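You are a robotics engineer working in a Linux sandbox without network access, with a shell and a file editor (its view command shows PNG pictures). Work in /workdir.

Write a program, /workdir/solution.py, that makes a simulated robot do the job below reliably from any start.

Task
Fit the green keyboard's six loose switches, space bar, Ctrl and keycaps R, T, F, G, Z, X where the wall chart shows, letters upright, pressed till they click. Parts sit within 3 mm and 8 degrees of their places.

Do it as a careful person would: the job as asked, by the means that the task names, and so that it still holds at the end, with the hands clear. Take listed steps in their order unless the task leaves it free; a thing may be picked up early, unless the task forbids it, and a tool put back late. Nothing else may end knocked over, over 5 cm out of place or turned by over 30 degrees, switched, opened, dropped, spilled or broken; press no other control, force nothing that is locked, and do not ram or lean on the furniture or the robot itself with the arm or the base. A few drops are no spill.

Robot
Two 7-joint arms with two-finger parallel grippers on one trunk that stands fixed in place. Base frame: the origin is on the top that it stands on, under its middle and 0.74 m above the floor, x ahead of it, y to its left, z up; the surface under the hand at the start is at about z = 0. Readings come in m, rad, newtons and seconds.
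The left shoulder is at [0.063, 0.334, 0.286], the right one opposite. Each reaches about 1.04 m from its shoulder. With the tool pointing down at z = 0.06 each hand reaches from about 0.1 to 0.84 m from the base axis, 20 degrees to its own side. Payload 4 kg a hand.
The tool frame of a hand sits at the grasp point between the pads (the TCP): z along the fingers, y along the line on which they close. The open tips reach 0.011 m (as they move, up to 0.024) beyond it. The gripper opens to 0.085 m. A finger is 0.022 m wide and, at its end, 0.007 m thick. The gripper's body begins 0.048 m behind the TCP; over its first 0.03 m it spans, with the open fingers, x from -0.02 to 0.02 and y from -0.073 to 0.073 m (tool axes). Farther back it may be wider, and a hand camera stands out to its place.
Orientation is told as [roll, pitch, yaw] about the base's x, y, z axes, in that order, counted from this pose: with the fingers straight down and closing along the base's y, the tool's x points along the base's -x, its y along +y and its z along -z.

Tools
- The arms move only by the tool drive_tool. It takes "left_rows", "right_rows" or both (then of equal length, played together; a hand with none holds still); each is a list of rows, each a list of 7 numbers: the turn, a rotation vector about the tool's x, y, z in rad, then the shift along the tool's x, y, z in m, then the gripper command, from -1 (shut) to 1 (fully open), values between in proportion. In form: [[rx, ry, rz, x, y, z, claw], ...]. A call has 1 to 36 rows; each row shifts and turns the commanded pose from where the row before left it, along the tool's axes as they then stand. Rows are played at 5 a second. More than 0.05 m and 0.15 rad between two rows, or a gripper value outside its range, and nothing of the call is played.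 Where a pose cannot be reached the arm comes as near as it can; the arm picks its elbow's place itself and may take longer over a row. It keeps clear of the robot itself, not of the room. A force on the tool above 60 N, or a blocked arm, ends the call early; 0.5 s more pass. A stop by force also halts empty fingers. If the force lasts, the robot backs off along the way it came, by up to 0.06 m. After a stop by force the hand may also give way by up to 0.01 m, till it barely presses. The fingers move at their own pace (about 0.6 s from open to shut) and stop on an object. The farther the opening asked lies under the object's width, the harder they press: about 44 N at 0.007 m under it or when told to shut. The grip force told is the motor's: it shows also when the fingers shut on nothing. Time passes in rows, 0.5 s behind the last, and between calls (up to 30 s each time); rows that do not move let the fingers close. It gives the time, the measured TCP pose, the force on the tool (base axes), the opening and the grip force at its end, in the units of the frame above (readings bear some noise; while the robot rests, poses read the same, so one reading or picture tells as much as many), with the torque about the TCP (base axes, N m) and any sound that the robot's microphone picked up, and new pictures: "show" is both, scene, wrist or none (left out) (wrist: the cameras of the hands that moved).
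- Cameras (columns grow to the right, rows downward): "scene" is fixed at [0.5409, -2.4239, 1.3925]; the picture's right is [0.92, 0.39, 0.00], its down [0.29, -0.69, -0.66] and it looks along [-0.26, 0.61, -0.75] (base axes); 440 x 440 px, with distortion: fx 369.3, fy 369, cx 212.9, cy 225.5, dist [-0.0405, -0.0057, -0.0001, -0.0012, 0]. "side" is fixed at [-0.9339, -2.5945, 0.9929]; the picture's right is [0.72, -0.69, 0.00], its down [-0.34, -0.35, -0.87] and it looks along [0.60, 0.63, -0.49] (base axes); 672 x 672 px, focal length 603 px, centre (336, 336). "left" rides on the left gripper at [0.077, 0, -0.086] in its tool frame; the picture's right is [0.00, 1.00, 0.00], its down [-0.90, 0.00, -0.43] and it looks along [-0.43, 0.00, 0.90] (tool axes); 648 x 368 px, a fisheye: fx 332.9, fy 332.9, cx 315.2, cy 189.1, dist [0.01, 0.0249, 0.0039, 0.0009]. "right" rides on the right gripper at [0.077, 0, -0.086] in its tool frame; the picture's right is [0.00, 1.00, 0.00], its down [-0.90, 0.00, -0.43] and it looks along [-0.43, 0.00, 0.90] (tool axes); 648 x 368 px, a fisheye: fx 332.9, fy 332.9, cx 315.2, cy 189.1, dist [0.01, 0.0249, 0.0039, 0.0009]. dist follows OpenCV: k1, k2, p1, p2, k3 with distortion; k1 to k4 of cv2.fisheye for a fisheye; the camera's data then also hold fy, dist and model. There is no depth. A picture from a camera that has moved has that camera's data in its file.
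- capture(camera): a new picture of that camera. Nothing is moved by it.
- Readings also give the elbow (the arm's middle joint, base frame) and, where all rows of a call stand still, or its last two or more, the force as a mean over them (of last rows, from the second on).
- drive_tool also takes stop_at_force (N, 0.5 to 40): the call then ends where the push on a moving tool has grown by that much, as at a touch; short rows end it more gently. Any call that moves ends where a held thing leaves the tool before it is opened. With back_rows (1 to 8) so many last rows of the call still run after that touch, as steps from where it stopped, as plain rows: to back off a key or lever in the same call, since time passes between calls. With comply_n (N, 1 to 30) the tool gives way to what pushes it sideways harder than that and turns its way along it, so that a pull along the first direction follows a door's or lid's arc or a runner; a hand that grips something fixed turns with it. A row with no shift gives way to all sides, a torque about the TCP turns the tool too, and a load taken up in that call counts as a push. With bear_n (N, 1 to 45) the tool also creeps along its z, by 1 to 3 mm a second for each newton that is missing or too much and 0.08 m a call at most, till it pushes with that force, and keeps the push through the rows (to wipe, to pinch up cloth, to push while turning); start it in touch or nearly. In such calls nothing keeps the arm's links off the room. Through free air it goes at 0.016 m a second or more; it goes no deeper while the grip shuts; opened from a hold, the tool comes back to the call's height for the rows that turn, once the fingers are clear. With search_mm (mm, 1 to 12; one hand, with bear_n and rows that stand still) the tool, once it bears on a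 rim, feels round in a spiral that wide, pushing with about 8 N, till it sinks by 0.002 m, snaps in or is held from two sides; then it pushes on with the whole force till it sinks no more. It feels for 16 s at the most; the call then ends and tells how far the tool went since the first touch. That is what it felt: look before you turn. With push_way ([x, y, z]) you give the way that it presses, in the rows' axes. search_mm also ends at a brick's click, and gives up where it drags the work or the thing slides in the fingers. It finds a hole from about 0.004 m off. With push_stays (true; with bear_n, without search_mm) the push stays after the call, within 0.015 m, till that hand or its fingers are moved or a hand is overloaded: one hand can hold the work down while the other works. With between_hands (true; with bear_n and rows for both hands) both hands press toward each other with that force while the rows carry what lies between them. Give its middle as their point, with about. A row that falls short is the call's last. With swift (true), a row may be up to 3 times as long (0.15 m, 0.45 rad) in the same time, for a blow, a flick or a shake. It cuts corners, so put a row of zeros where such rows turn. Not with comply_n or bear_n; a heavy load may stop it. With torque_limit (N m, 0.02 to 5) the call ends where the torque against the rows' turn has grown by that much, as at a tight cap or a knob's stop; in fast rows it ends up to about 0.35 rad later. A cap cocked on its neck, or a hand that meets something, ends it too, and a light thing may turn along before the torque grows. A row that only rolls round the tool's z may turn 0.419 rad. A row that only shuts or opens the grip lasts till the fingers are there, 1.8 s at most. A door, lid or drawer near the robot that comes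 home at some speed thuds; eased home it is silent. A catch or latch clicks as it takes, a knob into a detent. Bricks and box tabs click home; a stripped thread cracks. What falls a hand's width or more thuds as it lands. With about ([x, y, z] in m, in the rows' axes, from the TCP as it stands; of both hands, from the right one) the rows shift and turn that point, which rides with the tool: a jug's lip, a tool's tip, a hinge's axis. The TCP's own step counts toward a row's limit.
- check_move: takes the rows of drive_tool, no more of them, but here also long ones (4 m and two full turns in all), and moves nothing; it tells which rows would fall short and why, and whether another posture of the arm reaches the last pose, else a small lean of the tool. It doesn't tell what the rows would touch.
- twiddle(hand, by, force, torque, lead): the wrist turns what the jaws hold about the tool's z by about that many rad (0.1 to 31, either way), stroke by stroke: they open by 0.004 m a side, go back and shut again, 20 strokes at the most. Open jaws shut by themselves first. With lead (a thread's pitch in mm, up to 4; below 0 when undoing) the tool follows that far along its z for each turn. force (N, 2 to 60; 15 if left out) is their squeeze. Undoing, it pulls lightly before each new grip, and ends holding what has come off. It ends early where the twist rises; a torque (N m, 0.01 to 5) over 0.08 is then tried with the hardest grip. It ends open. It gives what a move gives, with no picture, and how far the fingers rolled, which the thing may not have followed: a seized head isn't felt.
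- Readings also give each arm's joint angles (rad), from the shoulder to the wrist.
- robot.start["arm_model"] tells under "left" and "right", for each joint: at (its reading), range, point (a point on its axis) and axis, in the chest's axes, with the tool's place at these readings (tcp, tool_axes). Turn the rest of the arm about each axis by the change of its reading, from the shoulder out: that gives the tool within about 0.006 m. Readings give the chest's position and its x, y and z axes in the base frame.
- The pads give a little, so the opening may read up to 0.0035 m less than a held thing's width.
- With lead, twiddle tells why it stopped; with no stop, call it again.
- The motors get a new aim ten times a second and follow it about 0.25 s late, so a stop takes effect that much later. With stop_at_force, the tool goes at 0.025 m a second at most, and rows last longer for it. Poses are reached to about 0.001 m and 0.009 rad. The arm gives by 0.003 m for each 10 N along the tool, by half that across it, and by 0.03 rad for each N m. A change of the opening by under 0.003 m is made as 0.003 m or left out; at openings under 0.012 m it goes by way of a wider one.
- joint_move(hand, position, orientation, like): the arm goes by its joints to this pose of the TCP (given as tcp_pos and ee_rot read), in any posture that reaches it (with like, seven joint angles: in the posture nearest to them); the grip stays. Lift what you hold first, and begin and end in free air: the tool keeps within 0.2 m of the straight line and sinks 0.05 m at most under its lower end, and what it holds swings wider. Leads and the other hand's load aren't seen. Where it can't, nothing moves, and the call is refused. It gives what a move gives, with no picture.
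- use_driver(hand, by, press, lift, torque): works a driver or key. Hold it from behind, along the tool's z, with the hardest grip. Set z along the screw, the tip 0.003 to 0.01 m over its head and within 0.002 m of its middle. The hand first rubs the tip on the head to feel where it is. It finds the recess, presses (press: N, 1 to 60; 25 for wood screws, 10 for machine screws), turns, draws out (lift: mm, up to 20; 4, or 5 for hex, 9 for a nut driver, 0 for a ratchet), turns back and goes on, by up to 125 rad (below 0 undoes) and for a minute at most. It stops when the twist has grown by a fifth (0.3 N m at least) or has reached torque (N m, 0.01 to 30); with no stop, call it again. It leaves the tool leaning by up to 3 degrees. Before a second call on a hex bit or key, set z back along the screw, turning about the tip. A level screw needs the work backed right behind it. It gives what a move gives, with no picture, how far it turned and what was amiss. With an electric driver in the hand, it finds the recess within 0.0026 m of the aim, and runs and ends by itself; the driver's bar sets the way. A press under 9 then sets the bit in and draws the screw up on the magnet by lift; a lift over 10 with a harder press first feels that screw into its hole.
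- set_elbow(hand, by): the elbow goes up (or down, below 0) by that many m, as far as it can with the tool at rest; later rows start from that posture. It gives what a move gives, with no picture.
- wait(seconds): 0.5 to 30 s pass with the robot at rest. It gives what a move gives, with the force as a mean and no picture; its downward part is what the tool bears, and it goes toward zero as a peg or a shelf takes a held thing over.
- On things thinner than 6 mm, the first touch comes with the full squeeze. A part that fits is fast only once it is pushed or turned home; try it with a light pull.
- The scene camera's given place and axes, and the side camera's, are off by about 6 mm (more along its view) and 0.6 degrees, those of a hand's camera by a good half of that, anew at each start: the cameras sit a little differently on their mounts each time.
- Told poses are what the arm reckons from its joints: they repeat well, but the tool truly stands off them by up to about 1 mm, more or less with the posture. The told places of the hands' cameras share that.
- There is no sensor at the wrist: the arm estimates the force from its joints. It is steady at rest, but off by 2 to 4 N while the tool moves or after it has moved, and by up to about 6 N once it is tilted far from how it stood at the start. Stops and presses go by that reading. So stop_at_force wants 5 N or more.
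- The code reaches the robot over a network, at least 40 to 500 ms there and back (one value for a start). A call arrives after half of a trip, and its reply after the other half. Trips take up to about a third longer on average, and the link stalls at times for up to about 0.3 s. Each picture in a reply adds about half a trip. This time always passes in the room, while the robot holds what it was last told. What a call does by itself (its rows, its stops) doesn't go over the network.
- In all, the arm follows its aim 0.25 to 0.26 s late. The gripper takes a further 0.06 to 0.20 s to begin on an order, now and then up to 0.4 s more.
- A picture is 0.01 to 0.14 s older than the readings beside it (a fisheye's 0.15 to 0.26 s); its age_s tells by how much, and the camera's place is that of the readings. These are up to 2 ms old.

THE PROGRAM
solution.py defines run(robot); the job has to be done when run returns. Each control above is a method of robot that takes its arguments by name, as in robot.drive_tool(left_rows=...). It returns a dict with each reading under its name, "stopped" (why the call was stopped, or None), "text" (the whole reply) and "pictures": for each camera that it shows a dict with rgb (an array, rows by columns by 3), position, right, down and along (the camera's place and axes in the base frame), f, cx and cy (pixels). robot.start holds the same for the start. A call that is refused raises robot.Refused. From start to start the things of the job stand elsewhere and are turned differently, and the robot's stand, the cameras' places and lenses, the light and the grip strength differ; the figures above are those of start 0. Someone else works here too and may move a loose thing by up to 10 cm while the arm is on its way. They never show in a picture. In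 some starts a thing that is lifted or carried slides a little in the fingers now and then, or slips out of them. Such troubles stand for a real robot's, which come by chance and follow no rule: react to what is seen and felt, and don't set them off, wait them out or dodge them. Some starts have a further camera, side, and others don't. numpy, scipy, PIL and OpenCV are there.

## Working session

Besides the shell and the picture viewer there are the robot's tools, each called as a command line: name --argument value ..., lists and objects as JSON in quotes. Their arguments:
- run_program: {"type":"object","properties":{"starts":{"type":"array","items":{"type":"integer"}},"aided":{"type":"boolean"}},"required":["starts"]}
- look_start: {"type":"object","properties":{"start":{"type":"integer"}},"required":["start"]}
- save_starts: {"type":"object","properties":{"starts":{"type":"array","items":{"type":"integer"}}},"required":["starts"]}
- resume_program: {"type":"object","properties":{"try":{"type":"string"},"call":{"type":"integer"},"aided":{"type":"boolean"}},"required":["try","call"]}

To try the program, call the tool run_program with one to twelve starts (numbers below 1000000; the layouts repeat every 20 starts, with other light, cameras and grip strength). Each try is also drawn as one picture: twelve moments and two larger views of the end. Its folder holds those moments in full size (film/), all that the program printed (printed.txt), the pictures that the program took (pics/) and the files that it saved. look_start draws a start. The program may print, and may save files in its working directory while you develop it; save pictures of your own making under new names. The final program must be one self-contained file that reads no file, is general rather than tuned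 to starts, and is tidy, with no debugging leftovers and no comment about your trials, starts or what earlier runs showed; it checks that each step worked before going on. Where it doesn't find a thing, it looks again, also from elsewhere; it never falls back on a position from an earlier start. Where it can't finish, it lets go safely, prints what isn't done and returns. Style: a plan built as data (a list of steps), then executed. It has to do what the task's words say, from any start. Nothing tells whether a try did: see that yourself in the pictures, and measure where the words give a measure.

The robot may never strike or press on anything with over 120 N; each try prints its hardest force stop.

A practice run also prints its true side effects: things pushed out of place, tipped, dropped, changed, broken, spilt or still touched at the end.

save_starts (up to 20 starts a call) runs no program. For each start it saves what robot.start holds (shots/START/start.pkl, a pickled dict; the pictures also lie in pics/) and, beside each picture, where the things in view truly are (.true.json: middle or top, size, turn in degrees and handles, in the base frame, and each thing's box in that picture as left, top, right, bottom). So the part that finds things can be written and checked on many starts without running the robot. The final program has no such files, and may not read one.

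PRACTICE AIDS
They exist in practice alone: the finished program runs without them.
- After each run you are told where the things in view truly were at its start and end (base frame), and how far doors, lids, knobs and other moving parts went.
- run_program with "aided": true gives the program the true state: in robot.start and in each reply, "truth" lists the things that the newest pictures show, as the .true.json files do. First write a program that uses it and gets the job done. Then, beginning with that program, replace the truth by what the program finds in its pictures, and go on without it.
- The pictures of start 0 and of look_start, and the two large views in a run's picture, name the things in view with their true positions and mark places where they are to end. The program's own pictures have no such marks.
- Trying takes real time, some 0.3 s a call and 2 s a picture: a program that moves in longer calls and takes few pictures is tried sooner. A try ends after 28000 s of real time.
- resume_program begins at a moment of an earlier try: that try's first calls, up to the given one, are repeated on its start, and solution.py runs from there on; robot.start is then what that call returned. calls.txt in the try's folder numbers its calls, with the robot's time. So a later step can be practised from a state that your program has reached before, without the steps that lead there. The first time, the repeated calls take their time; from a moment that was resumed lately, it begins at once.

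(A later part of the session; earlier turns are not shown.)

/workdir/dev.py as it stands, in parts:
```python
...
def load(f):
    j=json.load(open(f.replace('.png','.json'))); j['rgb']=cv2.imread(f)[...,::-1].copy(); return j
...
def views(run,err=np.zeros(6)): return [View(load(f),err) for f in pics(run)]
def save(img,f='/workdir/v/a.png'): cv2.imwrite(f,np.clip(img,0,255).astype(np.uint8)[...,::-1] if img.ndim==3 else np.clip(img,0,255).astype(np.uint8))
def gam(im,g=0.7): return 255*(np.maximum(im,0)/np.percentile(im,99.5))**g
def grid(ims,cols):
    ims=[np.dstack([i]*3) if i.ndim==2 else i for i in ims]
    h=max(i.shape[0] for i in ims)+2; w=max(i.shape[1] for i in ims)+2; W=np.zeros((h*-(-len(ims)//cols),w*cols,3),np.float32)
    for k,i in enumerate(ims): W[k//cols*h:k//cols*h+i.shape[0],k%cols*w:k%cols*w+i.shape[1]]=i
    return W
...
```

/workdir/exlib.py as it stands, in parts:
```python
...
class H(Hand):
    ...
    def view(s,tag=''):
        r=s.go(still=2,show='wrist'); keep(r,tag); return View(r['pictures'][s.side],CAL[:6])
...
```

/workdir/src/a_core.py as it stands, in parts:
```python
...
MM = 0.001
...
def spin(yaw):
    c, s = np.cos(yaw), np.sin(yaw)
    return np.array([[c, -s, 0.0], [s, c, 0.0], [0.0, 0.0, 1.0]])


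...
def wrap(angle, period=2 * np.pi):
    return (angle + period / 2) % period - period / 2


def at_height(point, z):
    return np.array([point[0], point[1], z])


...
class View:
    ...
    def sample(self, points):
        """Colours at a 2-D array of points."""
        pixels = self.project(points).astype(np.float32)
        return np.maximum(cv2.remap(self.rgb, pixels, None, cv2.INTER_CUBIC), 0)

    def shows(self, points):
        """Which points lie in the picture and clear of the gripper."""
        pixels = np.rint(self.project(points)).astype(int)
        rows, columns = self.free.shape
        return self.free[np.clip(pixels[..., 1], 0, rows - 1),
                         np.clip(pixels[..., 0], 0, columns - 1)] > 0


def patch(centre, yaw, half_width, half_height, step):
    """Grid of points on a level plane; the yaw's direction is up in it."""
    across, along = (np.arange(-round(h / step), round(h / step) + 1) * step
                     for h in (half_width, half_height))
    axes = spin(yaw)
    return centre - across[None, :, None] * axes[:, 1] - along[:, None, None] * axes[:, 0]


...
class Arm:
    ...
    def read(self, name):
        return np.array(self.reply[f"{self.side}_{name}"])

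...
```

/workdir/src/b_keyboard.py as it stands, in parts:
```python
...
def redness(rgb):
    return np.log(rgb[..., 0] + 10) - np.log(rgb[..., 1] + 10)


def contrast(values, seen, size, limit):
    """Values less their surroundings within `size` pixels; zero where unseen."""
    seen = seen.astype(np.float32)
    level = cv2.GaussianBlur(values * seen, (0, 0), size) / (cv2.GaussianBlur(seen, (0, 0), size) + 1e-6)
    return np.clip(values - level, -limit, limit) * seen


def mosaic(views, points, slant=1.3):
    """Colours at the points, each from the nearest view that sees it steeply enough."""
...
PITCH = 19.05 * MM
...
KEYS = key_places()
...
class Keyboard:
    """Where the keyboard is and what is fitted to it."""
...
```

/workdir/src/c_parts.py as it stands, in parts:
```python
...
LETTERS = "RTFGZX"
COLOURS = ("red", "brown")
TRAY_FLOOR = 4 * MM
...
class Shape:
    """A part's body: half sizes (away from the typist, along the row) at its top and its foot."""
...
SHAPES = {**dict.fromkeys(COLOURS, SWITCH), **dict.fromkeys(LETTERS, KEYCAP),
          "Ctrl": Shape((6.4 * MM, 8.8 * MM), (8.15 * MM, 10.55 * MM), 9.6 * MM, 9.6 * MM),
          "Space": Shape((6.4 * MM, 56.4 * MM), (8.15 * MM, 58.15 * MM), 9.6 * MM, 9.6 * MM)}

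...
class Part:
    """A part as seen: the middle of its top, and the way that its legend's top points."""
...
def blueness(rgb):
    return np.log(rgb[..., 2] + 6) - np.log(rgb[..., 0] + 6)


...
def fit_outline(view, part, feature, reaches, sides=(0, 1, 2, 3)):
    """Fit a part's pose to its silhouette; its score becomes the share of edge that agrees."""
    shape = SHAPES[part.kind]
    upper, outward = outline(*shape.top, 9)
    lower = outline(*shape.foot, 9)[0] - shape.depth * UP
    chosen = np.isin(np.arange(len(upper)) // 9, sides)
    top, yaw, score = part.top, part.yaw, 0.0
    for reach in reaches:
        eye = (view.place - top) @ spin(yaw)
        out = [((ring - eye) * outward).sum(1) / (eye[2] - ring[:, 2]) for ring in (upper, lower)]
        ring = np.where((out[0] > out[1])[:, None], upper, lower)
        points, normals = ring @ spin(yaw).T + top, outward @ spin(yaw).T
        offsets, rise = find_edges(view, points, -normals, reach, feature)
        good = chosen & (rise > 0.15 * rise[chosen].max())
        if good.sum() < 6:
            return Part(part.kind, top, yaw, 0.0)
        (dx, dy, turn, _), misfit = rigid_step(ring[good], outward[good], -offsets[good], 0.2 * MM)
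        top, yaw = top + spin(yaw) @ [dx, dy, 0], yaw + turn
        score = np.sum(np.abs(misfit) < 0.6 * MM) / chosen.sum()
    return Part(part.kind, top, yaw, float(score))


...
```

View /workdir/v/a.png

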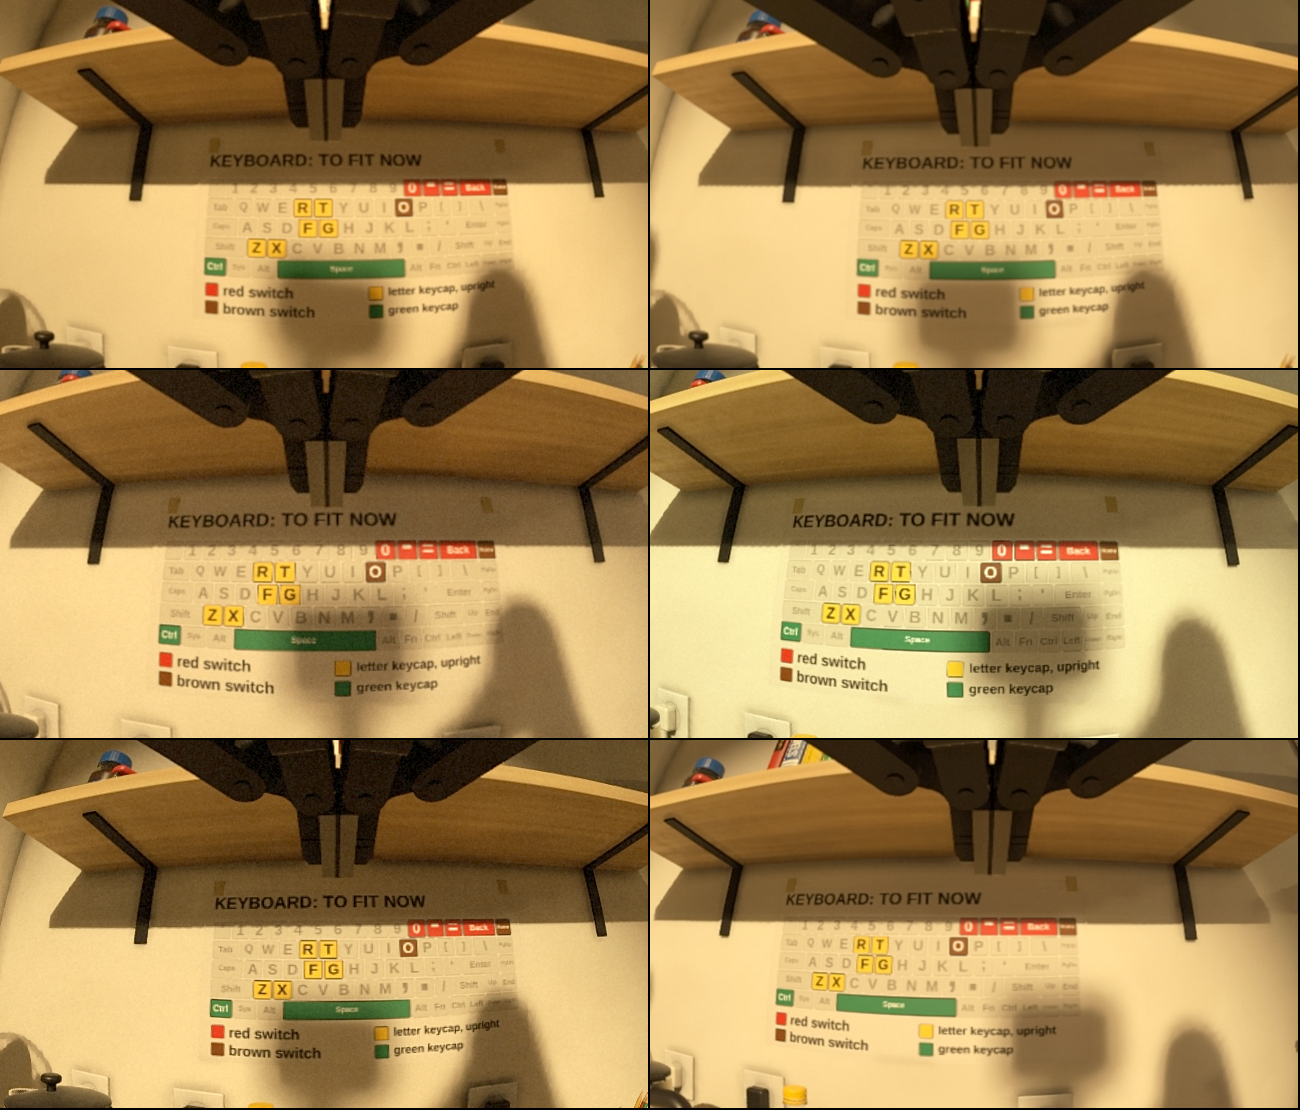

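```bash
cd /workdir
cat > src/d_chart.py <<'E'


# ---------------------------------------------------------------- the wall chart

SWATCHES = {"red": (-3.2, 7.5), "brown": (-4.2, 7.5), "yellow": (-3.2, -0.4), "green": (-4.2, -0.4)}


def read_chart(view):
    """The colour of switch for each socket that the chart marks, or None if it is not made out."""
    step = 1.5 * MM
    up, left = np.mgrid[0.25:-0.25:-step, 0.45:-0.45:-step]
    wall = view.place + np.stack([np.full_like(up, 0.45), left, up], -1)
    rgb, seen = view.sample(wall), view.shows(wall)
    hues = cv2.GaussianBlur(np.dstack([redness(rgb), blueness(rgb)]), (0, 0), 1)
    paper = np.median(hues[seen], axis=0)
    green = (seen & (hues[..., 0] < paper[0] - 0.35)).astype(np.uint8)
    for contour in cv2.findContours(green, cv2.RETR_EXTERNAL, cv2.CHAIN_APPROX_NONE)[0]:
        middle, size, angle = cv2.minAreaRect(contour)
        if min(size) > 6 and 5 < max(size) / min(size) < 9:
            for stretch in (1.0, 0.98, 1.02, 0.96, 1.04):
                marks = chart_marks(hues - paper, middle, stretch * max(size) / 6.15, wrap(angle, 90))
                switches = {name: colour for name, colour in marks.items() if colour in COLOURS}
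                caps = {**dict.fromkeys(LETTERS, "yellow"), "Ctrl": "green", "Space": "green"}
                if len(switches) == SWITCH_COUNT and marks == {**switches, **caps}:
                    return switches
    return None


def chart_marks(hues, space_bar, unit, angle):
    """The keys drawn in one of the legend's colours, given the space bar's place in the drawing."""
    def hue(place, half):
        spread = np.mgrid[-half:half:9j, -half:half:9j].reshape(2, -1).T
        own = (np.asarray(place)[:2] - KEYS["Space"][:2] / PITCH + spread)[:, ::-1] * -unit
        pixels = np.float32(own @ spin(np.radians(angle))[:2, :2].T + space_bar)
        values = cv2.remap(hues, pixels[None], None, cv2.INTER_LINEAR)[0]
        return np.median(values[np.argsort(np.linalg.norm(values, axis=1))[-30:]], axis=0)

    legend = {"paper": np.zeros(2), **{colour: hue(place, 0.25) for colour, place in SWATCHES.items()}}
    marks = {}
    for name, place in KEYS.items():
        found = hue(place / PITCH, 0.35)
        colour = min(legend, key=lambda c: np.linalg.norm(legend[c] - found))
        if colour != "paper":
            marks[name] = colour
    return marks
E
sed -i 's/^COLOURS = ("red", "brown")/COLOURS = ("red", "brown")\nSWITCH_COUNT = 6/' src/c_parts.py
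cat > /tmp/t.py <<'E'
exec(open('/workdir/dev.py').read())
ims=[]
cm=chart_marks
def chart_marks(h,m,u,a):
    r=cm(h,m,u,a); print(np.round(m),round(u,1),round(a,1),' '.join(f'{k}:{v[0]}' for k,v in r.items()))
    im=np.dstack([128+80*h[...,0],128+0*h[...,0],128+80*h[...,1]]).astype(np.float32); im=cv2.resize(im,None,fx=2,fy=2)
    for p in [v[:2]/PITCH for v in KEYS.values()]+list(SWATCHES.values()):
        q=((np.array(p)-KEYS['Space'][:2]/PITCH)[::-1]*-u)@spin(np.radians(a))[:2,:2].T+m
        cv2.circle(im,tuple(int(2*x+0.5) for x in q),2,(255,255,255),-1)
    x,y=int(2*m[0]),int(2*m[1]); ims.append(im[max(y-150,0):y+90,max(x-260,0):x+340])
    return r
for r in [f'014_start{s}' for s in (41,44,47,51,55,58)]:
    print(r,read_chart(views(r)[0]))
save(grid(ims[:8],2))
E
python3 /tmp/t.py
```

```text
[308. 167.] 18.0 0.0 0:b -:r =:b Back:b Home:b R:b T:b O:b F:b G:y Z:y X:y Ctrl:g Space:g
[308. 167.] 17.7 0.0 0:b -:r =:b Back:r Home:b R:b T:b F:y G:y Z:y X:y Ctrl:g Space:g
[308. 167.] 18.4 0.0 0:b -:r =:b Back:b Home:b R:b T:b O:b F:b G:y Z:y X:y Ctrl:g Space:g
[308. 167.] 17.3 0.0 0:r -:r =:r Back:r Home:r R:y T:b O:b F:y G:y Z:y X:y Ctrl:g Space:g
[308. 167.] 18.8 0.0 0:b -:r =:b Back:b Home:b R:b T:b O:b F:y G:y Z:y X:y Ctrl:g Space:g
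014_start41 None
[309. 168.] 17.9 0.0 0:b -:r =:b Back:b Home:b R:b T:b F:y G:y Z:y X:y Ctrl:g Space:g
[309. 168.] 17.5 0.0 0:b -:r =:b Back:r Home:b R:b T:b F:y G:y Z:y X:y Ctrl:g Space:g
[309. 168.] 18.2 0.0 0:b -:r =:b Back:b Home:b R:y T:b F:y G:y Z:y X:y Ctrl:g Space:g
[309. 168.] 17.2 0.0 0:r -:r =:r Back:r Home:r R:y T:b O:b F:y G:y Z:y X:y Ctrl:g Space:g
[309. 168.] 18.6 0.0 0:b -:b =:b Back:b Home:b R:b T:b F:y G:y Z:y X:y Ctrl:g Space:g
014_start44 None
[274. 168.] 20.7 0.0 0:b -:b =:b Back:b Home:b R:b T:b O:b F:y G:b Z:y X:y Ctrl:g Space:g
[274. 168.] 20.2 0.0 0:b -:b =:b Back:b Home:b R:y T:b O:b F:y G:y Z:y X:y Ctrl:g Space:g
[274. 168.] 21.1 0.0 0:b -:b =:b Back:b Home:b R:b T:b O:b F:y G:b Z:y X:y Ctrl:g Space:g
[274. 168.] 19.8 0.0 0:b -:r =:b Back:r Home:b R:b T:b O:b F:y G:y Z:y X:y Ctrl:g Space:g
[274. 168.] 21.5 0.0 0:b -:b =:b Back:b Home:b R:b T:b O:b F:b G:b Z:y X:y Ctrl:g Space:g
014_start47 None
[239. 168.] 20.8 0.0 0:b -:b =:b Back:b Home:b R:y T:y O:b F:y G:y Z:y X:y Ctrl:g Space:g
014_start51 {'0': 'brown', '-': 'brown', '=': 'brown', 'Back': 'brown', 'Home': 'brown', 'O': 'brown'}
[312. 168.] 18.2 0.0 0:b -:r =:b Back:r Home:b R:b T:b O:b F:b G:b Z:b X:b Ctrl:g Space:g
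[312. 168.] 17.8 0.0 0:b -:r =:b Back:b Home:b R:b T:b O:b F:b G:b Z:b X:b Ctrl:g Space:g
[312. 168.] 18.6 0.0 0:b -:r =:b Back:r Home:b R:b T:b O:b F:b G:b Z:b X:b Ctrl:g Space:g
[312. 168.] 17.5 0.0 0:b -:r =:r Back:r Home:r R:b T:b O:b F:b G:b Z:b X:b Ctrl:g Space:g
[312. 168.] 18.9 0.0 0:b -:r =:b Back:r Home:b R:b T:b O:b F:b G:b Z:b X:b Ctrl:g Space:g
014_start55 None
[220. 164.] 18.4 0.0 0:b -:b =:b Back:b Home:b R:y T:y F:y G:y Z:y X:y Ctrl:g Space:g
[220. 164.] 18.0 0.0 0:b -:b =:b Back:b Home:b R:y T:y F:y G:y Z:y X:y Ctrl:g Space:g
[220. 164.] 18.7 0.0 0:b -:b =:b Back:b Home:b R:y T:y F:y G:y Z:y X:y Ctrl:g Space:g
[220. 164.] 17.6 0.0 0:b -:r =:b Back:r Home:r R:y T:y O:b F:y G:y Z:y X:y Ctrl:g Space:g
014_start58 {'0': 'brown', '-': 'red', '=': 'brown', 'Back': 'red', 'Home': 'red', 'O': 'brown'}
```

View /workdir/v/a.png

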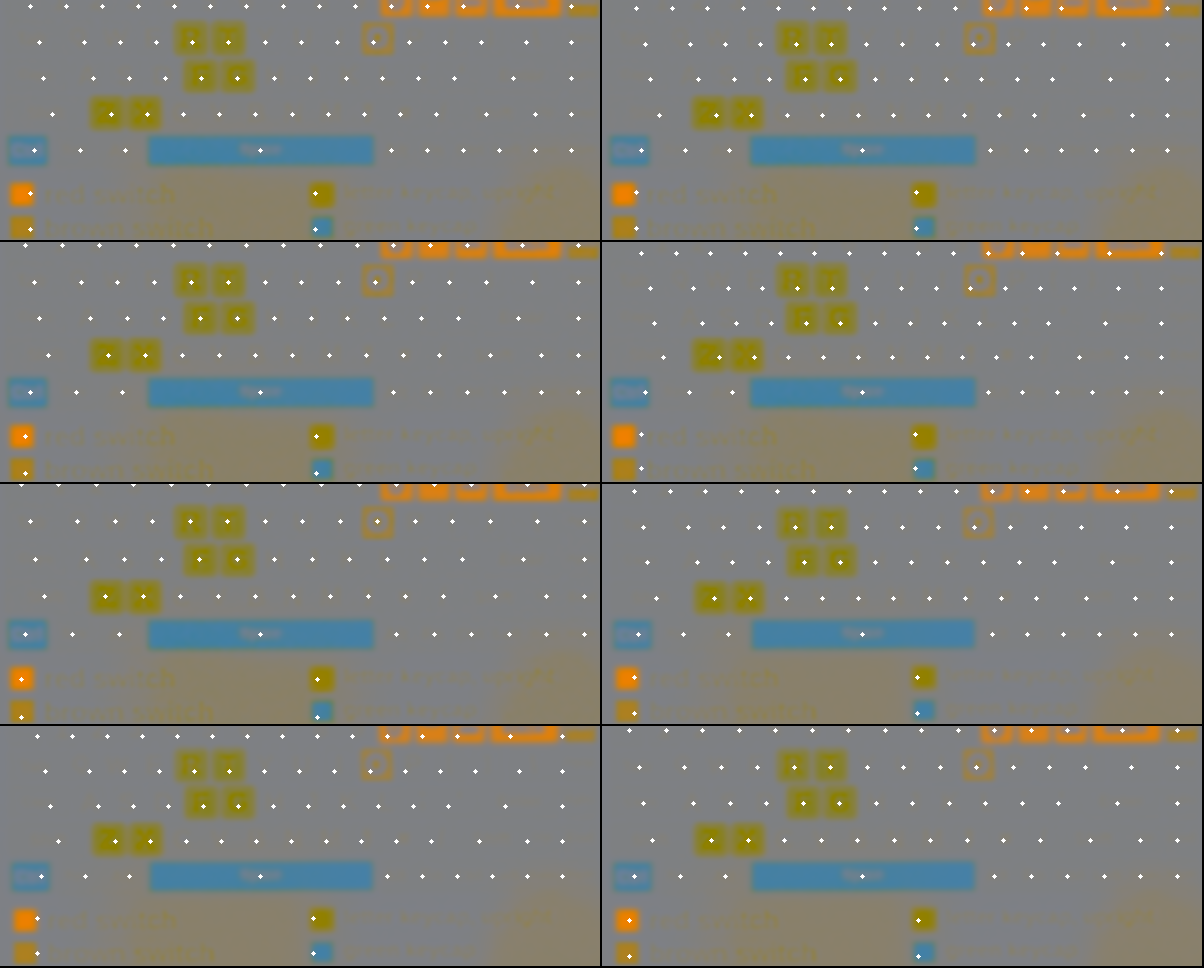

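```bash
cd /workdir; cat > src/d_chart.py <<'E'


# ---------------------------------------------------------------- the wall chart

SWATCHES = {"red": (-3.17, 7.5), "brown": (-4.1, 7.5)}      # the legend, in key widths


def read_chart(view, sockets):
    """The colour of switch for each socket that the chart marks, or None if it is not made out."""
    step = 1.5 * MM
    up, left = np.mgrid[0.25:-0.25:-step, 0.45:-0.45:-step]
    wall = view.place + np.stack([np.full_like(up, 0.45), left, up], -1)
    rgb, seen = view.sample(wall), view.shows(wall)
    hues = cv2.GaussianBlur(np.dstack([redness(rgb), blueness(rgb)]), (0, 0), 1)
    hues -= np.median(hues[seen], axis=0)
    green = (seen & (hues[..., 0] < -0.35)).astype(np.uint8)
    for contour in cv2.findContours(green, cv2.RETR_EXTERNAL, cv2.CHAIN_APPROX_NONE)[0]:
        middle, size, angle = cv2.minAreaRect(contour)
        if min(size) > 6 and 5 < max(size) / min(size) < 9:
            marks = chart_marks(hues, middle, max(size) / 6, np.radians(wrap(angle, 90)), sockets)
            if len(marks) == SWITCH_COUNT:
                return marks
    return None


def chart_marks(hues, space_bar, rough_unit, angle, sockets):
    """The sockets drawn in a colour of the legend, given the space bar's place in the drawing."""
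    def square(place, unit, half):
        spread = np.mgrid[-half:half:9j, -half:half:9j].reshape(2, -1).T
        own = (np.asarray(place)[:2] - KEYS["Space"][:2] / PITCH + spread)[:, ::-1] * -unit
        pixels = np.float32(own @ spin(angle)[:2, :2].T + space_bar)
        return cv2.remap(hues, pixels[None], None, cv2.INTER_LINEAR)[0]

    def strength(unit):
        places = [KEYS[name] / PITCH for name in (*LETTERS, "Ctrl")] + list(SWATCHES.values())
        return [np.linalg.norm(square(place, unit, 0.45), axis=1).mean() for place in places]

    def hue(place, half):
        values = square(place, unit, half)
        return np.median(values[np.argsort(np.linalg.norm(values, axis=1))[-30:]], axis=0)

    unit = max(rough_unit * np.linspace(0.93, 1.07, 29), key=lambda unit: sum(strength(unit)))
    if min(strength(unit)) < 0.25:
        return {}
    legend = {None: np.zeros(2), **{colour: hue(place, 0.25) for colour, place in SWATCHES.items()}}
    found = {name: hue(KEYS[name] / PITCH, 0.35) for name in KEYS if name in sockets}
    marks = {name: min(legend, key=lambda c: np.linalg.norm(legend[c] - found[name])) for name in found}
    return {name: colour for name, colour in marks.items() if colour}
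E
cat > /tmp/t.py <<'E'
src=open('/workdir/src/d_chart.py').read()
exec(open('/workdir/dev.py').read())
exec(src.replace("    return {name: colour for","    print(round(unit/rough_unit,3),round(min(strength(unit)),2),[legend[c] for c in COLOURS],*[found[n] for n in ('0','-','=','Back','Home','O')],max(np.linalg.norm(found[n]) for n in found if not marks[n]).round(2))\n    return {name: colour for"))
for r in [f'014_start{s}' for s in (41,44,47,51,55,58)]+[f'013_start{s}' for s in (22,23,26,28,33,38)]:
    print(r,read_chart(views(r)[0],Keyboard().sockets))
E
python3 /tmp/t.py
```

```text
0.99 0.47 [array([ 1.38, -1.79], dtype=float32), array([ 0.55, -1.26], dtype=float32)] [ 0.84 -1.07] [ 1.1  -1.31] [ 0.88 -1.1 ] [ 0.94 -1.26] [ 0.41 -0.95] [ 0.3  -0.65] 0.13
014_start41 {'0': 'brown', '-': 'red', '=': 'brown', 'Back': 'brown', 'Home': 'brown', 'O': 'brown'}
0.985 0.45 [array([ 1.34, -1.68], dtype=float32), array([ 0.56, -1.19], dtype=float32)] [ 0.8  -0.96] [ 1.02 -1.2 ] [ 0.75 -0.86] [ 0.93 -1.13] [ 0.42 -0.89] [ 0.26 -0.56] 0.61
014_start44 None
0.97 0.55 [array([ 1.39, -1.77], dtype=float32), array([ 0.54, -1.34], dtype=float32)] [ 0.9  -1.08] [ 1.05 -1.18] [ 0.93 -1.18] [ 0.97 -1.22] [ 0.43 -0.96] [ 0.33 -0.7 ] 0.22
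014_start47 {'0': 'brown', '-': 'brown', '=': 'brown', 'Back': 'brown', 'Home': 'brown', 'O': 'brown'}
0.97 0.57 [array([ 1.41, -1.85], dtype=float32), array([ 0.59, -1.4 ], dtype=float32)] [ 0.83 -0.99] [ 0.99 -1.13] [ 0.85 -1.04] [ 0.97 -1.2 ] [ 0.41 -0.84] [ 0.33 -0.69] 0.3
014_start51 {'0': 'brown', '-': 'brown', '=': 'brown', 'Back': 'brown', 'Home': 'brown', 'O': 'brown'}
0.975 0.54 [array([ 1.35, -1.68], dtype=float32), array([ 0.54, -1.29], dtype=float32)] [ 0.91 -1.15] [ 1.13 -1.37] [ 0.92 -1.24] [ 1.   -1.38] [ 0.44 -1.09] [ 0.36 -0.84] 0.3
014_start55 {'0': 'brown', '-': 'red', '=': 'brown', 'Back': 'red', 'Home': 'brown', 'O': 'brown'}
0.975 0.5 [array([ 1.37, -1.76], dtype=float32), array([ 0.57, -1.33], dtype=float32)] [ 0.77 -0.91] [ 0.97 -1.13] [ 0.75 -0.85] [ 0.8  -0.99] [ 0.36 -0.7 ] [ 0.31 -0.64] 0.71
014_start58 None
0.965 0.58 [array([ 1.33, -1.66], dtype=float32), array([ 0.51, -1.22], dtype=float32)] [ 0.84 -0.97] [ 1.03 -1.16] [ 0.86 -1.01] [ 0.94 -1.19] [ 0.39 -0.86] [ 0.3  -0.69] 0.23
013_start22 {'0': 'brown', '-': 'brown', '=': 'brown', 'Back': 'brown', 'Home': 'brown', 'O': 'brown'}
0.98 0.54 [array([ 1.34, -1.66], dtype=float32), array([ 0.53, -1.25], dtype=float32)] [ 0.87 -1.01] [ 1.1  -1.24] [ 0.88 -1.01] [ 1.   -1.27] [ 0.44 -0.99] [ 0.3  -0.63] 0.23
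013_start23 {'0': 'brown', '-': 'red', '=': 'brown', 'Back': 'brown', 'Home': 'brown', 'O': 'brown'}
0.975 0.53 [array([ 1.32, -1.62], dtype=float32), array([ 0.51, -1.22], dtype=float32)] [ 0.84 -1.04] [ 1.09 -1.25] [ 0.9  -1.11] [ 0.99 -1.3 ] [ 0.4  -0.97] [ 0.29 -0.73] 0.13
013_start26 {'0': 'brown', '-': 'red', '=': 'brown', 'Back': 'red', 'Home': 'brown', 'O': 'brown'}
0.965 0.56 [array([ 1.37, -1.76], dtype=float32), array([ 0.52, -1.26], dtype=float32)] [ 0.78 -0.87] [ 1.01 -1.11] [ 0.8  -0.93] [ 0.89 -1.07] [ 0.4 -0.8] [ 0.3  -0.61] 0.68
013_start28 None
0.965 0.56 [array([ 1.32, -1.71], dtype=float32), array([ 0.55, -1.3 ], dtype=float32)] [ 0.84 -1.03] [ 1.02 -1.2 ] [ 0.79 -0.93] [ 0.88 -1.09] [ 0.43 -0.92] [ 0.31 -0.69] 0.14
013_start33 {'0': 'brown', '-': 'brown', '=': 'brown', 'Back': 'brown', 'Home': 'brown', 'O': 'brown'}
0.97 0.52 [array([ 1.34, -1.75], dtype=float32), array([ 0.54, -1.4 ], dtype=float32)] [ 0.8  -0.97] [ 0.17 -0.66] [ 0.32 -0.8 ] [ 0.83 -1.03] [ 0.37 -0.83] [ 0.31 -0.69] 0.68
013_start38 None
```

```bash
cd /workdir; cat > src/d_chart.py <<'E'


# ---------------------------------------------------------------- the wall chart

SWATCHES = {"red": (-3.17, 7.5), "brown": (-4.1, 7.5)}      # the legend, in key widths


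def read_chart(view, sockets):
    """The colour of switch for each socket that the chart marks, or None if it is not made out."""
    step = 1.5 * MM
    up, left = np.mgrid[0.25:-0.25:-step, 0.45:-0.45:-step]
    wall = view.place + np.stack([np.full_like(up, 0.45), left, up], -1)
    rgb = cv2.GaussianBlur(view.sample(wall), (0, 0), 0.8)
    paper = cv2.medianBlur(np.uint8(np.minimum(rgb, 255)), 51).astype(np.float32)
    hues = np.dstack([hue(rgb) - hue(paper) for hue in (redness, blueness)]) * view.shows(wall)[..., None]
    green = (hues[..., 0] < -0.35).astype(np.uint8)
    for contour in cv2.findContours(green, cv2.RETR_EXTERNAL, cv2.CHAIN_APPROX_NONE)[0]:
        middle, size, angle = cv2.minAreaRect(contour)
        if min(size) > 6 and 5 < max(size) / min(size) < 9:
            marks = chart_marks(hues, middle, max(size) / 6, np.radians(wrap(angle, 90)), sockets)
            if marks:
                return marks
    return None


def chart_marks(hues, space_bar, rough_unit, angle, sockets):
    """The sockets drawn in a colour of the legend, given the space bar's place in the drawing."""
    def square(place, unit, half):
        spread = np.mgrid[-half:half:9j, -half:half:9j].reshape(2, -1).T
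        own = (np.asarray(place)[:2] - KEYS["Space"][:2] / PITCH + spread)[:, ::-1] * -unit
        pixels = np.float32(own @ spin(angle)[:2, :2].T + space_bar)
        return cv2.remap(hues, pixels[None], None, cv2.INTER_LINEAR)[0]

    def strengths(unit):
        places = [KEYS[name] / PITCH for name in (*LETTERS, "Ctrl")] + list(SWATCHES.values())
        return [np.linalg.norm(square(place, unit, 0.45), axis=1).mean() for place in places]

    def colour(place, half):
        """How strong the colour is, and its hue as an angle."""
        values = square(place, unit, half)
        red, blue = np.median(values[np.argsort(values[:, 0])[-30:]], axis=0)
        return red, np.arctan2(red, -blue)

    unit = max(rough_unit * np.linspace(0.93, 1.07, 29), key=lambda unit: sum(strengths(unit)))
    legend = {name: colour(place, 0.25)[1] for name, place in SWATCHES.items()}
    found = {name: colour(KEYS[name] / PITCH, 0.35) for name in KEYS if name in sockets}
    marks = {name: min(legend, key=lambda c: abs(legend[c] - hue))
             for name, (strength, hue) in found.items() if strength > 0.15}
    return marks if min(strengths(unit)) > 0.25 and len(marks) == SWITCH_COUNT else None
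E
cat > /tmp/t.py <<'E'
src=open('/workdir/src/d_chart.py').read()
exec(open('/workdir/dev.py').read())
exec(src.replace("    return marks if","    print(round(unit/rough_unit,3),round(min(strengths(unit)),2),np.array([legend[c] for c in COLOURS]),*[np.array(found[n]) for n in ('0','-','=','Back','Home','O')],max(found[n][0] for n in found if n not in marks).round(2))\n    return marks if"))
for r in [f'014_start{s}' for s in (41,44,47,51,55,58)]+[f'013_start{s}' for s in (22,23,26,28,33,38)]:
    print(r,read_chart(views(r)[0],Keyboard().sockets))
E
python3 /tmp/t.py
```

```text
0.97 0.42 [0.64 0.41] [0.37 0.71] [0.47 0.71] [0.39 0.57] [0.46 0.56] [0.24 0.41] [0.27 0.4 ] 0.03
014_start41 {'0': 'red', '-': 'red', '=': 'red', 'Back': 'red', 'Home': 'brown', 'O': 'brown'}
0.98 0.4 [0.67 0.44] [0.36 0.74] [0.48 0.66] [0.29 0.63] [0.5  0.61] [0.15 0.26] [0.26 0.46] 0.15
014_start44 None
0.965 0.47 [0.66 0.4 ] [0.44 0.66] [0.44 0.68] [0.44 0.59] [0.54 0.62] [0.19 0.3 ] [0.28 0.41] 0.03
014_start47 {'0': 'red', '-': 'red', '=': 'red', 'Back': 'red', 'Home': 'brown', 'O': 'brown'}
0.965 0.46 [0.64 0.4 ] [0.42 0.7 ] [0.43 0.73] [0.45 0.64] [0.63 0.67] [0.21 0.34] [0.3  0.42] 0.15
014_start51 {'0': 'red', '-': 'red', '=': 'red', 'Back': 'red', 'Home': 'brown', 'O': 'brown'}
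0.975 0.45 [0.67 0.41] [0.46 0.67] [0.44 0.67] [0.37 0.59] [0.63 0.59] [0.27 0.36] [0.35 0.42] 0.04
014_start55 {'0': 'red', '-': 'red', '=': 'red', 'Back': 'red', 'Home': 'brown', 'O': 'brown'}
0.965 0.43 [0.65 0.41] [0.39 0.74] [0.41 0.71] [0.31 0.67] [0.46 0.65] [0.13 0.27] [0.31 0.44] 0.13
014_start58 None
0.97 0.0 [0.65 0.41] [0.   3.14] [0.47 0.65] [0.37 0.62] [0.62 0.61] [0.22 0.28] [0.   3.14] 0.03
013_start22 None
0.975 0.01 [0.66 0.4 ] [0.49 0.69] [0.48 0.68] [0.32 0.62] [0.56 0.62] [0.25 0.38] [0.31 0.41] 0.03
013_start23 None
0.965 0.03 [0.67 0.41] [0.38 0.65] [0.5  0.71] [0.32 0.61] [0.6  0.58] [0.24 0.34] [0.3  0.42] 0.02
013_start26 None
0.97 0.49 [0.63 0.4 ] [0.   3.14] [0.   3.14] [0.   3.14] [0.57 0.67] [0.2  0.36] [0.   3.14] 0.04
013_start28 None
0.975 0.02 [0.64 0.42] [0.   3.14] [0.36 0.67] [0.43 0.58] [0.4  0.55] [0.22 0.33] [0.   3.14] 0.03
013_start33 None
0.985 0.29 [0.64 0.39] [0.   3.14] [0.   3.14] [0.   3.14] [0.   3.14] [0.26 0.34] [0.   3.14] 0.05
013_start38 None
```

```bash
cd /workdir; cat > src/d_chart.py <<'E'


# ---------------------------------------------------------------- the wall chart

SWATCHES = {"red": (-3.17, 7.5), "brown": (-4.1, 7.5)}      # the legend, in key widths


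def read_chart(view, sockets):
    """The colour of switch for each socket that the chart marks, or None if it is not made out."""
    step = 1.5 * MM
    up, left = np.mgrid[0.25:-0.25:-step, 0.45:-0.45:-step]
    wall = view.place + np.stack([np.full_like(up, 0.45), left, up], -1)
    rgb, seen = cv2.GaussianBlur(view.sample(wall), (0, 0), 0.6), view.shows(wall)
    green = seen & (redness(rgb) < np.median(redness(rgb[seen])) - 0.35)
    for contour in cv2.findContours(np.uint8(green), cv2.RETR_EXTERNAL, cv2.CHAIN_APPROX_NONE)[0]:
        middle, size, angle = cv2.minAreaRect(contour)
        if min(size) > 6 and 5 < max(size) / min(size) < 9:
            marks = chart_marks(rgb * seen[..., None], middle, max(size) / 6, wrap(angle, 90), sockets)
            if marks:
                return marks
    return None


def chart_marks(rgb, space_bar, rough_unit, degrees, sockets):
    """The sockets drawn in a colour of the legend, given the space bar's place in the drawing."""
    def square(place, unit, half):
        spread = np.mgrid[-half:half:11j, -half:half:11j].reshape(2, -1).T
        own = (np.asarray(place)[:2] - KEYS["Space"][:2] / PITCH + spread)[:, ::-1] * -unit
        pixels = np.float32(own @ spin(np.radians(degrees))[:2, :2].T + space_bar)
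        return cv2.remap(rgb, pixels[None], None, cv2.INTER_LINEAR)[0]

    def tints(place, unit, half):
        """Redness and blueness over a key, against the paper around it."""
        key, around = square(place, unit, half), square(place, unit, 1.0)
        paper = np.median(around[np.argsort(around[:, 2])[-40:]], axis=0)
        return np.column_stack([hue(key) - hue(paper) for hue in (redness, blueness)])

    def strengths(unit):
        places = [KEYS[name] / PITCH for name in (*LETTERS, "Ctrl")] + list(SWATCHES.values())
        return [np.linalg.norm(tints(place, unit, 0.45), axis=1).mean() for place in places]

    def colour(place, half):
        """How strong the colour is, and its hue as an angle."""
        values = tints(place, unit, half)
        red, blue = np.median(values[np.argsort(values[:, 0])[-40:]], axis=0)
        return red, np.arctan2(red, -blue)

    unit = max(rough_unit * np.linspace(0.93, 1.07, 29), key=lambda unit: sum(strengths(unit)))
    legend = {name: colour(place, 0.25)[1] for name, place in SWATCHES.items()}
    found = {name: colour(KEYS[name] / PITCH, 0.35) for name in sockets}
    ranked = sorted(found, key=found.get, reverse=True)
    if min(strengths(unit)) < 0.25 or found[ranked[SWITCH_COUNT - 1]][0] < found[ranked[SWITCH_COUNT]][0] + 0.06:
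        return None
    return {name: min(legend, key=lambda kind: abs(legend[kind] - found[name][1]))
            for name in KEYS if name in ranked[:SWITCH_COUNT]}
E
cat > /tmp/t.py <<'E'
src=open('/workdir/src/d_chart.py').read()
exec(open('/workdir/dev.py').read())
exec(src.replace("    if min(strengths","    print(round(unit/rough_unit,3),round(min(strengths(unit)),2),np.array([legend[c] for c in COLOURS]),*[np.array(found[n]) for n in ('0','-','=','Back','Home','O')],ranked[6],found[ranked[6]][0].round(2))\n    if min(strengths"))
for r in [f'014_start{s}' for s in (41,44,47,51,55,58)]+[f'013_start{s}' for s in (22,23,26,28,33,38)]:
    print(r,read_chart(views(r)[0],Keyboard().sockets))
E
python3 /tmp/t.py
```

```text
1.0 0.45 [0.64 0.41] [0.91 0.63] [1.15 0.7 ] [0.99 0.67] [1.04 0.63] [0.47 0.41] [0.36 0.4 ] Right 0.07
014_start41 {'0': 'red', '-': 'red', '=': 'red', 'Back': 'red', 'Home': 'brown', 'O': 'brown'}
0.99 0.41 [0.66 0.43] [0.84 0.66] [1.1  0.69] [0.84 0.68] [0.99 0.68] [0.47 0.42] [0.32 0.45] Down 0.07
014_start44 {'0': 'red', '-': 'red', '=': 'red', 'Back': 'red', 'Home': 'brown', 'O': 'brown'}
0.975 0.5 [0.65 0.39] [0.98 0.67] [1.08 0.71] [1.   0.65] [1.06 0.66] [0.5  0.44] [0.4  0.45] Right 0.09
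014_start47 {'0': 'red', '-': 'red', '=': 'red', 'Back': 'red', 'Home': 'brown', 'O': 'brown'}
0.97 0.5 [0.64 0.41] [0.88 0.68] [1.   0.69] [0.94 0.68] [1.03 0.67] [0.46 0.44] [0.39 0.45] Down 0.07
014_start51 {'0': 'red', '-': 'red', '=': 'red', 'Back': 'red', 'Home': 'brown', 'O': 'brown'}
0.975 0.5 [0.66 0.4 ] [0.96 0.67] [1.15 0.68] [1.06 0.65] [1.16 0.65] [0.5 0.4] [0.43 0.43] Down 0.1
014_start55 {'0': 'red', '-': 'red', '=': 'red', 'Back': 'red', 'Home': 'brown', 'O': 'brown'}
0.98 0.45 [0.65 0.41] [0.82 0.67] [1.03 0.7 ] [0.87 0.68] [0.91 0.66] [0.43 0.46] [0.38 0.45] RCtrl 0.06
014_start58 {'0': 'red', '-': 'red', '=': 'red', 'Back': 'red', 'Home': 'brown', 'O': 'brown'}
0.985 0.5 [0.65 0.41] [0.   3.14] [1.11 0.69] [1.05 0.67] [1.13 0.66] [0.5  0.42] [-0.31 -2.81] . 0.06
013_start22 None
1.005 0.5 [0.66 0.41] [0.89 0.66] [1.16 0.69] [1.06 0.68] [1.14 0.65] [0.51 0.41] [0.41 0.42] Right 0.11
013_start23 {'0': 'red', '-': 'red', '=': 'red', 'Back': 'red', 'Home': 'brown', 'O': 'brown'}
0.98 0.47 [0.67 0.42] [0.85 0.62] [1.16 0.7 ] [1.01 0.69] [1.11 0.64] [0.49 0.42] [0.4  0.39] Right 0.07
013_start26 {'0': 'red', '-': 'red', '=': 'red', 'Back': 'red', 'Home': 'brown', 'O': 'brown'}
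0.98 0.49 [0.64 0.41] [0.   3.14] [0.   3.14] [-1.07 -2.61] [1.06 0.68] [0.48 0.45] [-0.22 -2.87] Enter 0.07
013_start28 None
0.985 0.46 [0.63 0.42] [0.   3.14] [1.04 0.67] [0.99 0.66] [1.03 0.67] [0.52 0.43] [-0.22 -2.86] , 0.05
013_start33 None
0.985 0.5 [0.63 0.41] [0.   3.14] [0.   3.14] [0.   3.14] [0.   3.14] [0.51 0.45] [-0.2 -2.9] Up 0.07
013_start38 None
```

```bash
cd /workdir; python3 - <<'E'
s=open('src/c_parts.py').read()
s=s.replace('''          "Space": Shape((6.4 * MM, 56.4 * MM), (8.15 * MM, 58.15 * MM), 9.6 * MM, 9.6 * MM)}''','''          "Space": Shape((6.4 * MM, 56.4 * MM), (8.15 * MM, 58.15 * MM), 9.6 * MM, 9.6 * MM),
          "tray": Shape((40 * MM, 56.5 * MM), (37 * MM, 53.5 * MM), 18 * MM, 18 * MM)}''')
s+='''

def find_tray(view, point):
    """The tray that a point lies in, by its rim against the table; None if there is none."""
    step, shape = 1.0 * MM, SHAPES["tray"]
    half = np.array(shape.top)
    beyond = (np.abs(patch(np.zeros(3), 0, half[1] + 4 * MM, half[0] + 4 * MM, step)[..., :2]) - half).max(-1)
    ring = np.float32(np.where(np.abs(beyond) < 3.5 * MM, -np.sign(beyond.round(6)), 0))
    best = (0.0,)
    for yaw in np.radians(np.arange(-90, 90, 3)):
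        points = patch(at_height(point, shape.height), yaw, 2 * half[1], 2 * half[0], step)
        rgb, seen = mosaic([view], points)
        image = contrast(blueness(rgb), seen, 5, 0.12)
        _, score, _, (column, row) = cv2.minMaxLoc(cv2.matchTemplate(image, ring, cv2.TM_CCORR))
        if score > best[0]:
            best = (score, points[row + len(ring) // 2, column + ring.shape[1] // 2], yaw)
    tray = fit_outline(view, Part("tray", *best[1:]), blueness, (2.5 * MM, 1.5 * MM))
    tray.score = (best[0] / np.abs(ring).sum(), tray.score)
    return tray
'''
s=s.replace("good = chosen & (rise > 0.15 * rise[chosen].max())","good = chosen & (rise > 0.15 * rise[chosen].max())\n        good &= view.shows(points) | (part.kind != 'tray')")
open('src/c_parts.py','w').write(s)
E
cat > /tmp/t.py <<'E'
exec(open('/workdir/dev.py').read())
import time
ims=[]
for s in (41,44,47,51,55,58):
    err=np.load(f'runs/014_start{s}/cal.npy'); V=views(f'014_start{s}',err[:6])
    for i in (13,14,15,16,17,-1):
        v=V[i]; p=v.tip-spin(np.arctan2(-v.tool_axes[0,1],v.tool_axes[1,1]))@[0.055,0,0]
        t0=time.time(); t=find_tray(v,p); print(s,i,t.top*1e3,round(np.degrees(t.yaw),1),np.round(t.score,3).tolist(),round(time.time()-t0,2))
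        if i in (13,15) and s<55:
            im=gam(v.sample(patch(t.top,t.yaw,0.065,0.05,0.0003)),0.6); h,w=im.shape[0]//2,im.shape[1]//2
            for a,b in ((40,56.5),(37,53.5)): cv2.rectangle(im,(w-int(b/.3),h-int(a/.3)),(w+int(b/.3),h+int(a/.3)),(0,255,0),1)
            ims.append(im)
save(grid(ims,3))
E
python3 /tmp/t.py
```

```text
41 13 [412.95 -11.17  18.  ] 2.3 [0.062, 0.667] 0.69
41 14 [366.7  -14.59  18.  ] 3.1 [0.045, 0.361] 0.55
41 15 [400.91 153.78  18.  ] 3.2 [0.063, 0.583] 0.53
41 16 [357.51 150.45  18.  ] 3.4 [0.037, 0.361] 0.49
41 17 [ 413.84 -203.82   18.  ] 8.4 [0.032, 0.25] 0.49
41 -1 [ 294.92 -170.05   18.  ] 2.7 [0.029, 0.25] 0.51
44 13 [401.61 -17.51  18.  ] 4.7 [0.065, 0.417] 0.54
44 14 [366.21 -19.79  18.  ] 3.2 [0.053, 0.417] 0.49
44 15 [400.22 131.26  18.  ] 2.0 [0.064, 0.583] 0.48
44 16 [359.81 130.11  18.  ] 2.1 [0.039, 0.417] 0.47
44 17 [ 428.57 -188.65   18.  ] -87.3 [0.028, 0.306] 0.5
44 -1 [ 336.14 -271.85   18.  ] -9.0 [0.016, 0.0] 0.52
47 13 [370.6   -4.94  18.  ] 3.4 [0.064, 0.556] 0.48
47 14 [319.91  -8.13  18.  ] 2.6 [0.045, 0.333] 0.45
47 15 [344.13 151.16  18.  ] -0.8 [0.069, 0.583] 0.43
47 16 [237.33 192.95  18.  ] 2.6 [0.045, 0.444] 0.45
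47 17 [ 243.3  -186.72   18.  ] 0.9 [0.03, 0.361] 0.44
47 -1 [374.25 -50.67  18.  ] 4.1 [0.033, 0.306] 0.46
51 13 [374.   62.7  18. ] -4.1 [0.061, 0.556] 0.4
51 14 [317.54  62.71  18.  ] 3.0 [0.039, 0.361] 0.44
51 15 [352.52 226.29  18.  ] -4.1 [0.058, 0.556] 0.47
51 16 [307.09 225.18  18.  ] 3.1 [0.039, 0.333] 0.45
51 17 [ 231.03 -169.39   18.  ] -31.1 [0.028, 0.25] 0.5
51 -1 [447.15  15.77  18.  ] 9.2 [0.022, 0.306] 0.51
55 13 [415.08 -46.99  18.  ] -7.2 [0.063, 0.639] 0.51
55 14 [369.27 -45.35  18.  ] 2.8 [0.043, 0.333] 0.52
55 15 [405.33 124.71  18.  ] -4.0 [0.067, 0.583] 0.53
55 16 [359.96 124.71  18.  ] 3.3 [0.036, 0.278] 0.54
55 17 [ 316.42 -226.39   18.  ] -22.6 [0.029, 0.278] 0.55
55 -1 [ 321.23 -296.01   18.  ] -19.8 [0.011, 0.194] 0.5
58 13 [394.14 112.53  18.  ] -0.1 [0.073, 0.583] 0.57
58 14 [294.41  89.11  18.  ] 2.8 [0.039, 0.389] 0.56
58 15 [400.44 266.26  18.  ] 5.4 [0.072, 0.583] 0.57
58 16 [360.17 263.2   18.  ] 2.9 [0.048, 0.444] 0.55
58 17 [ 330.79 -163.02   18.  ] -17.9 [0.028, 0.306] 0.53
58 -1 [269.93  -7.04  18.  ] -86.9 [0.029, 0.222] 0.53
```

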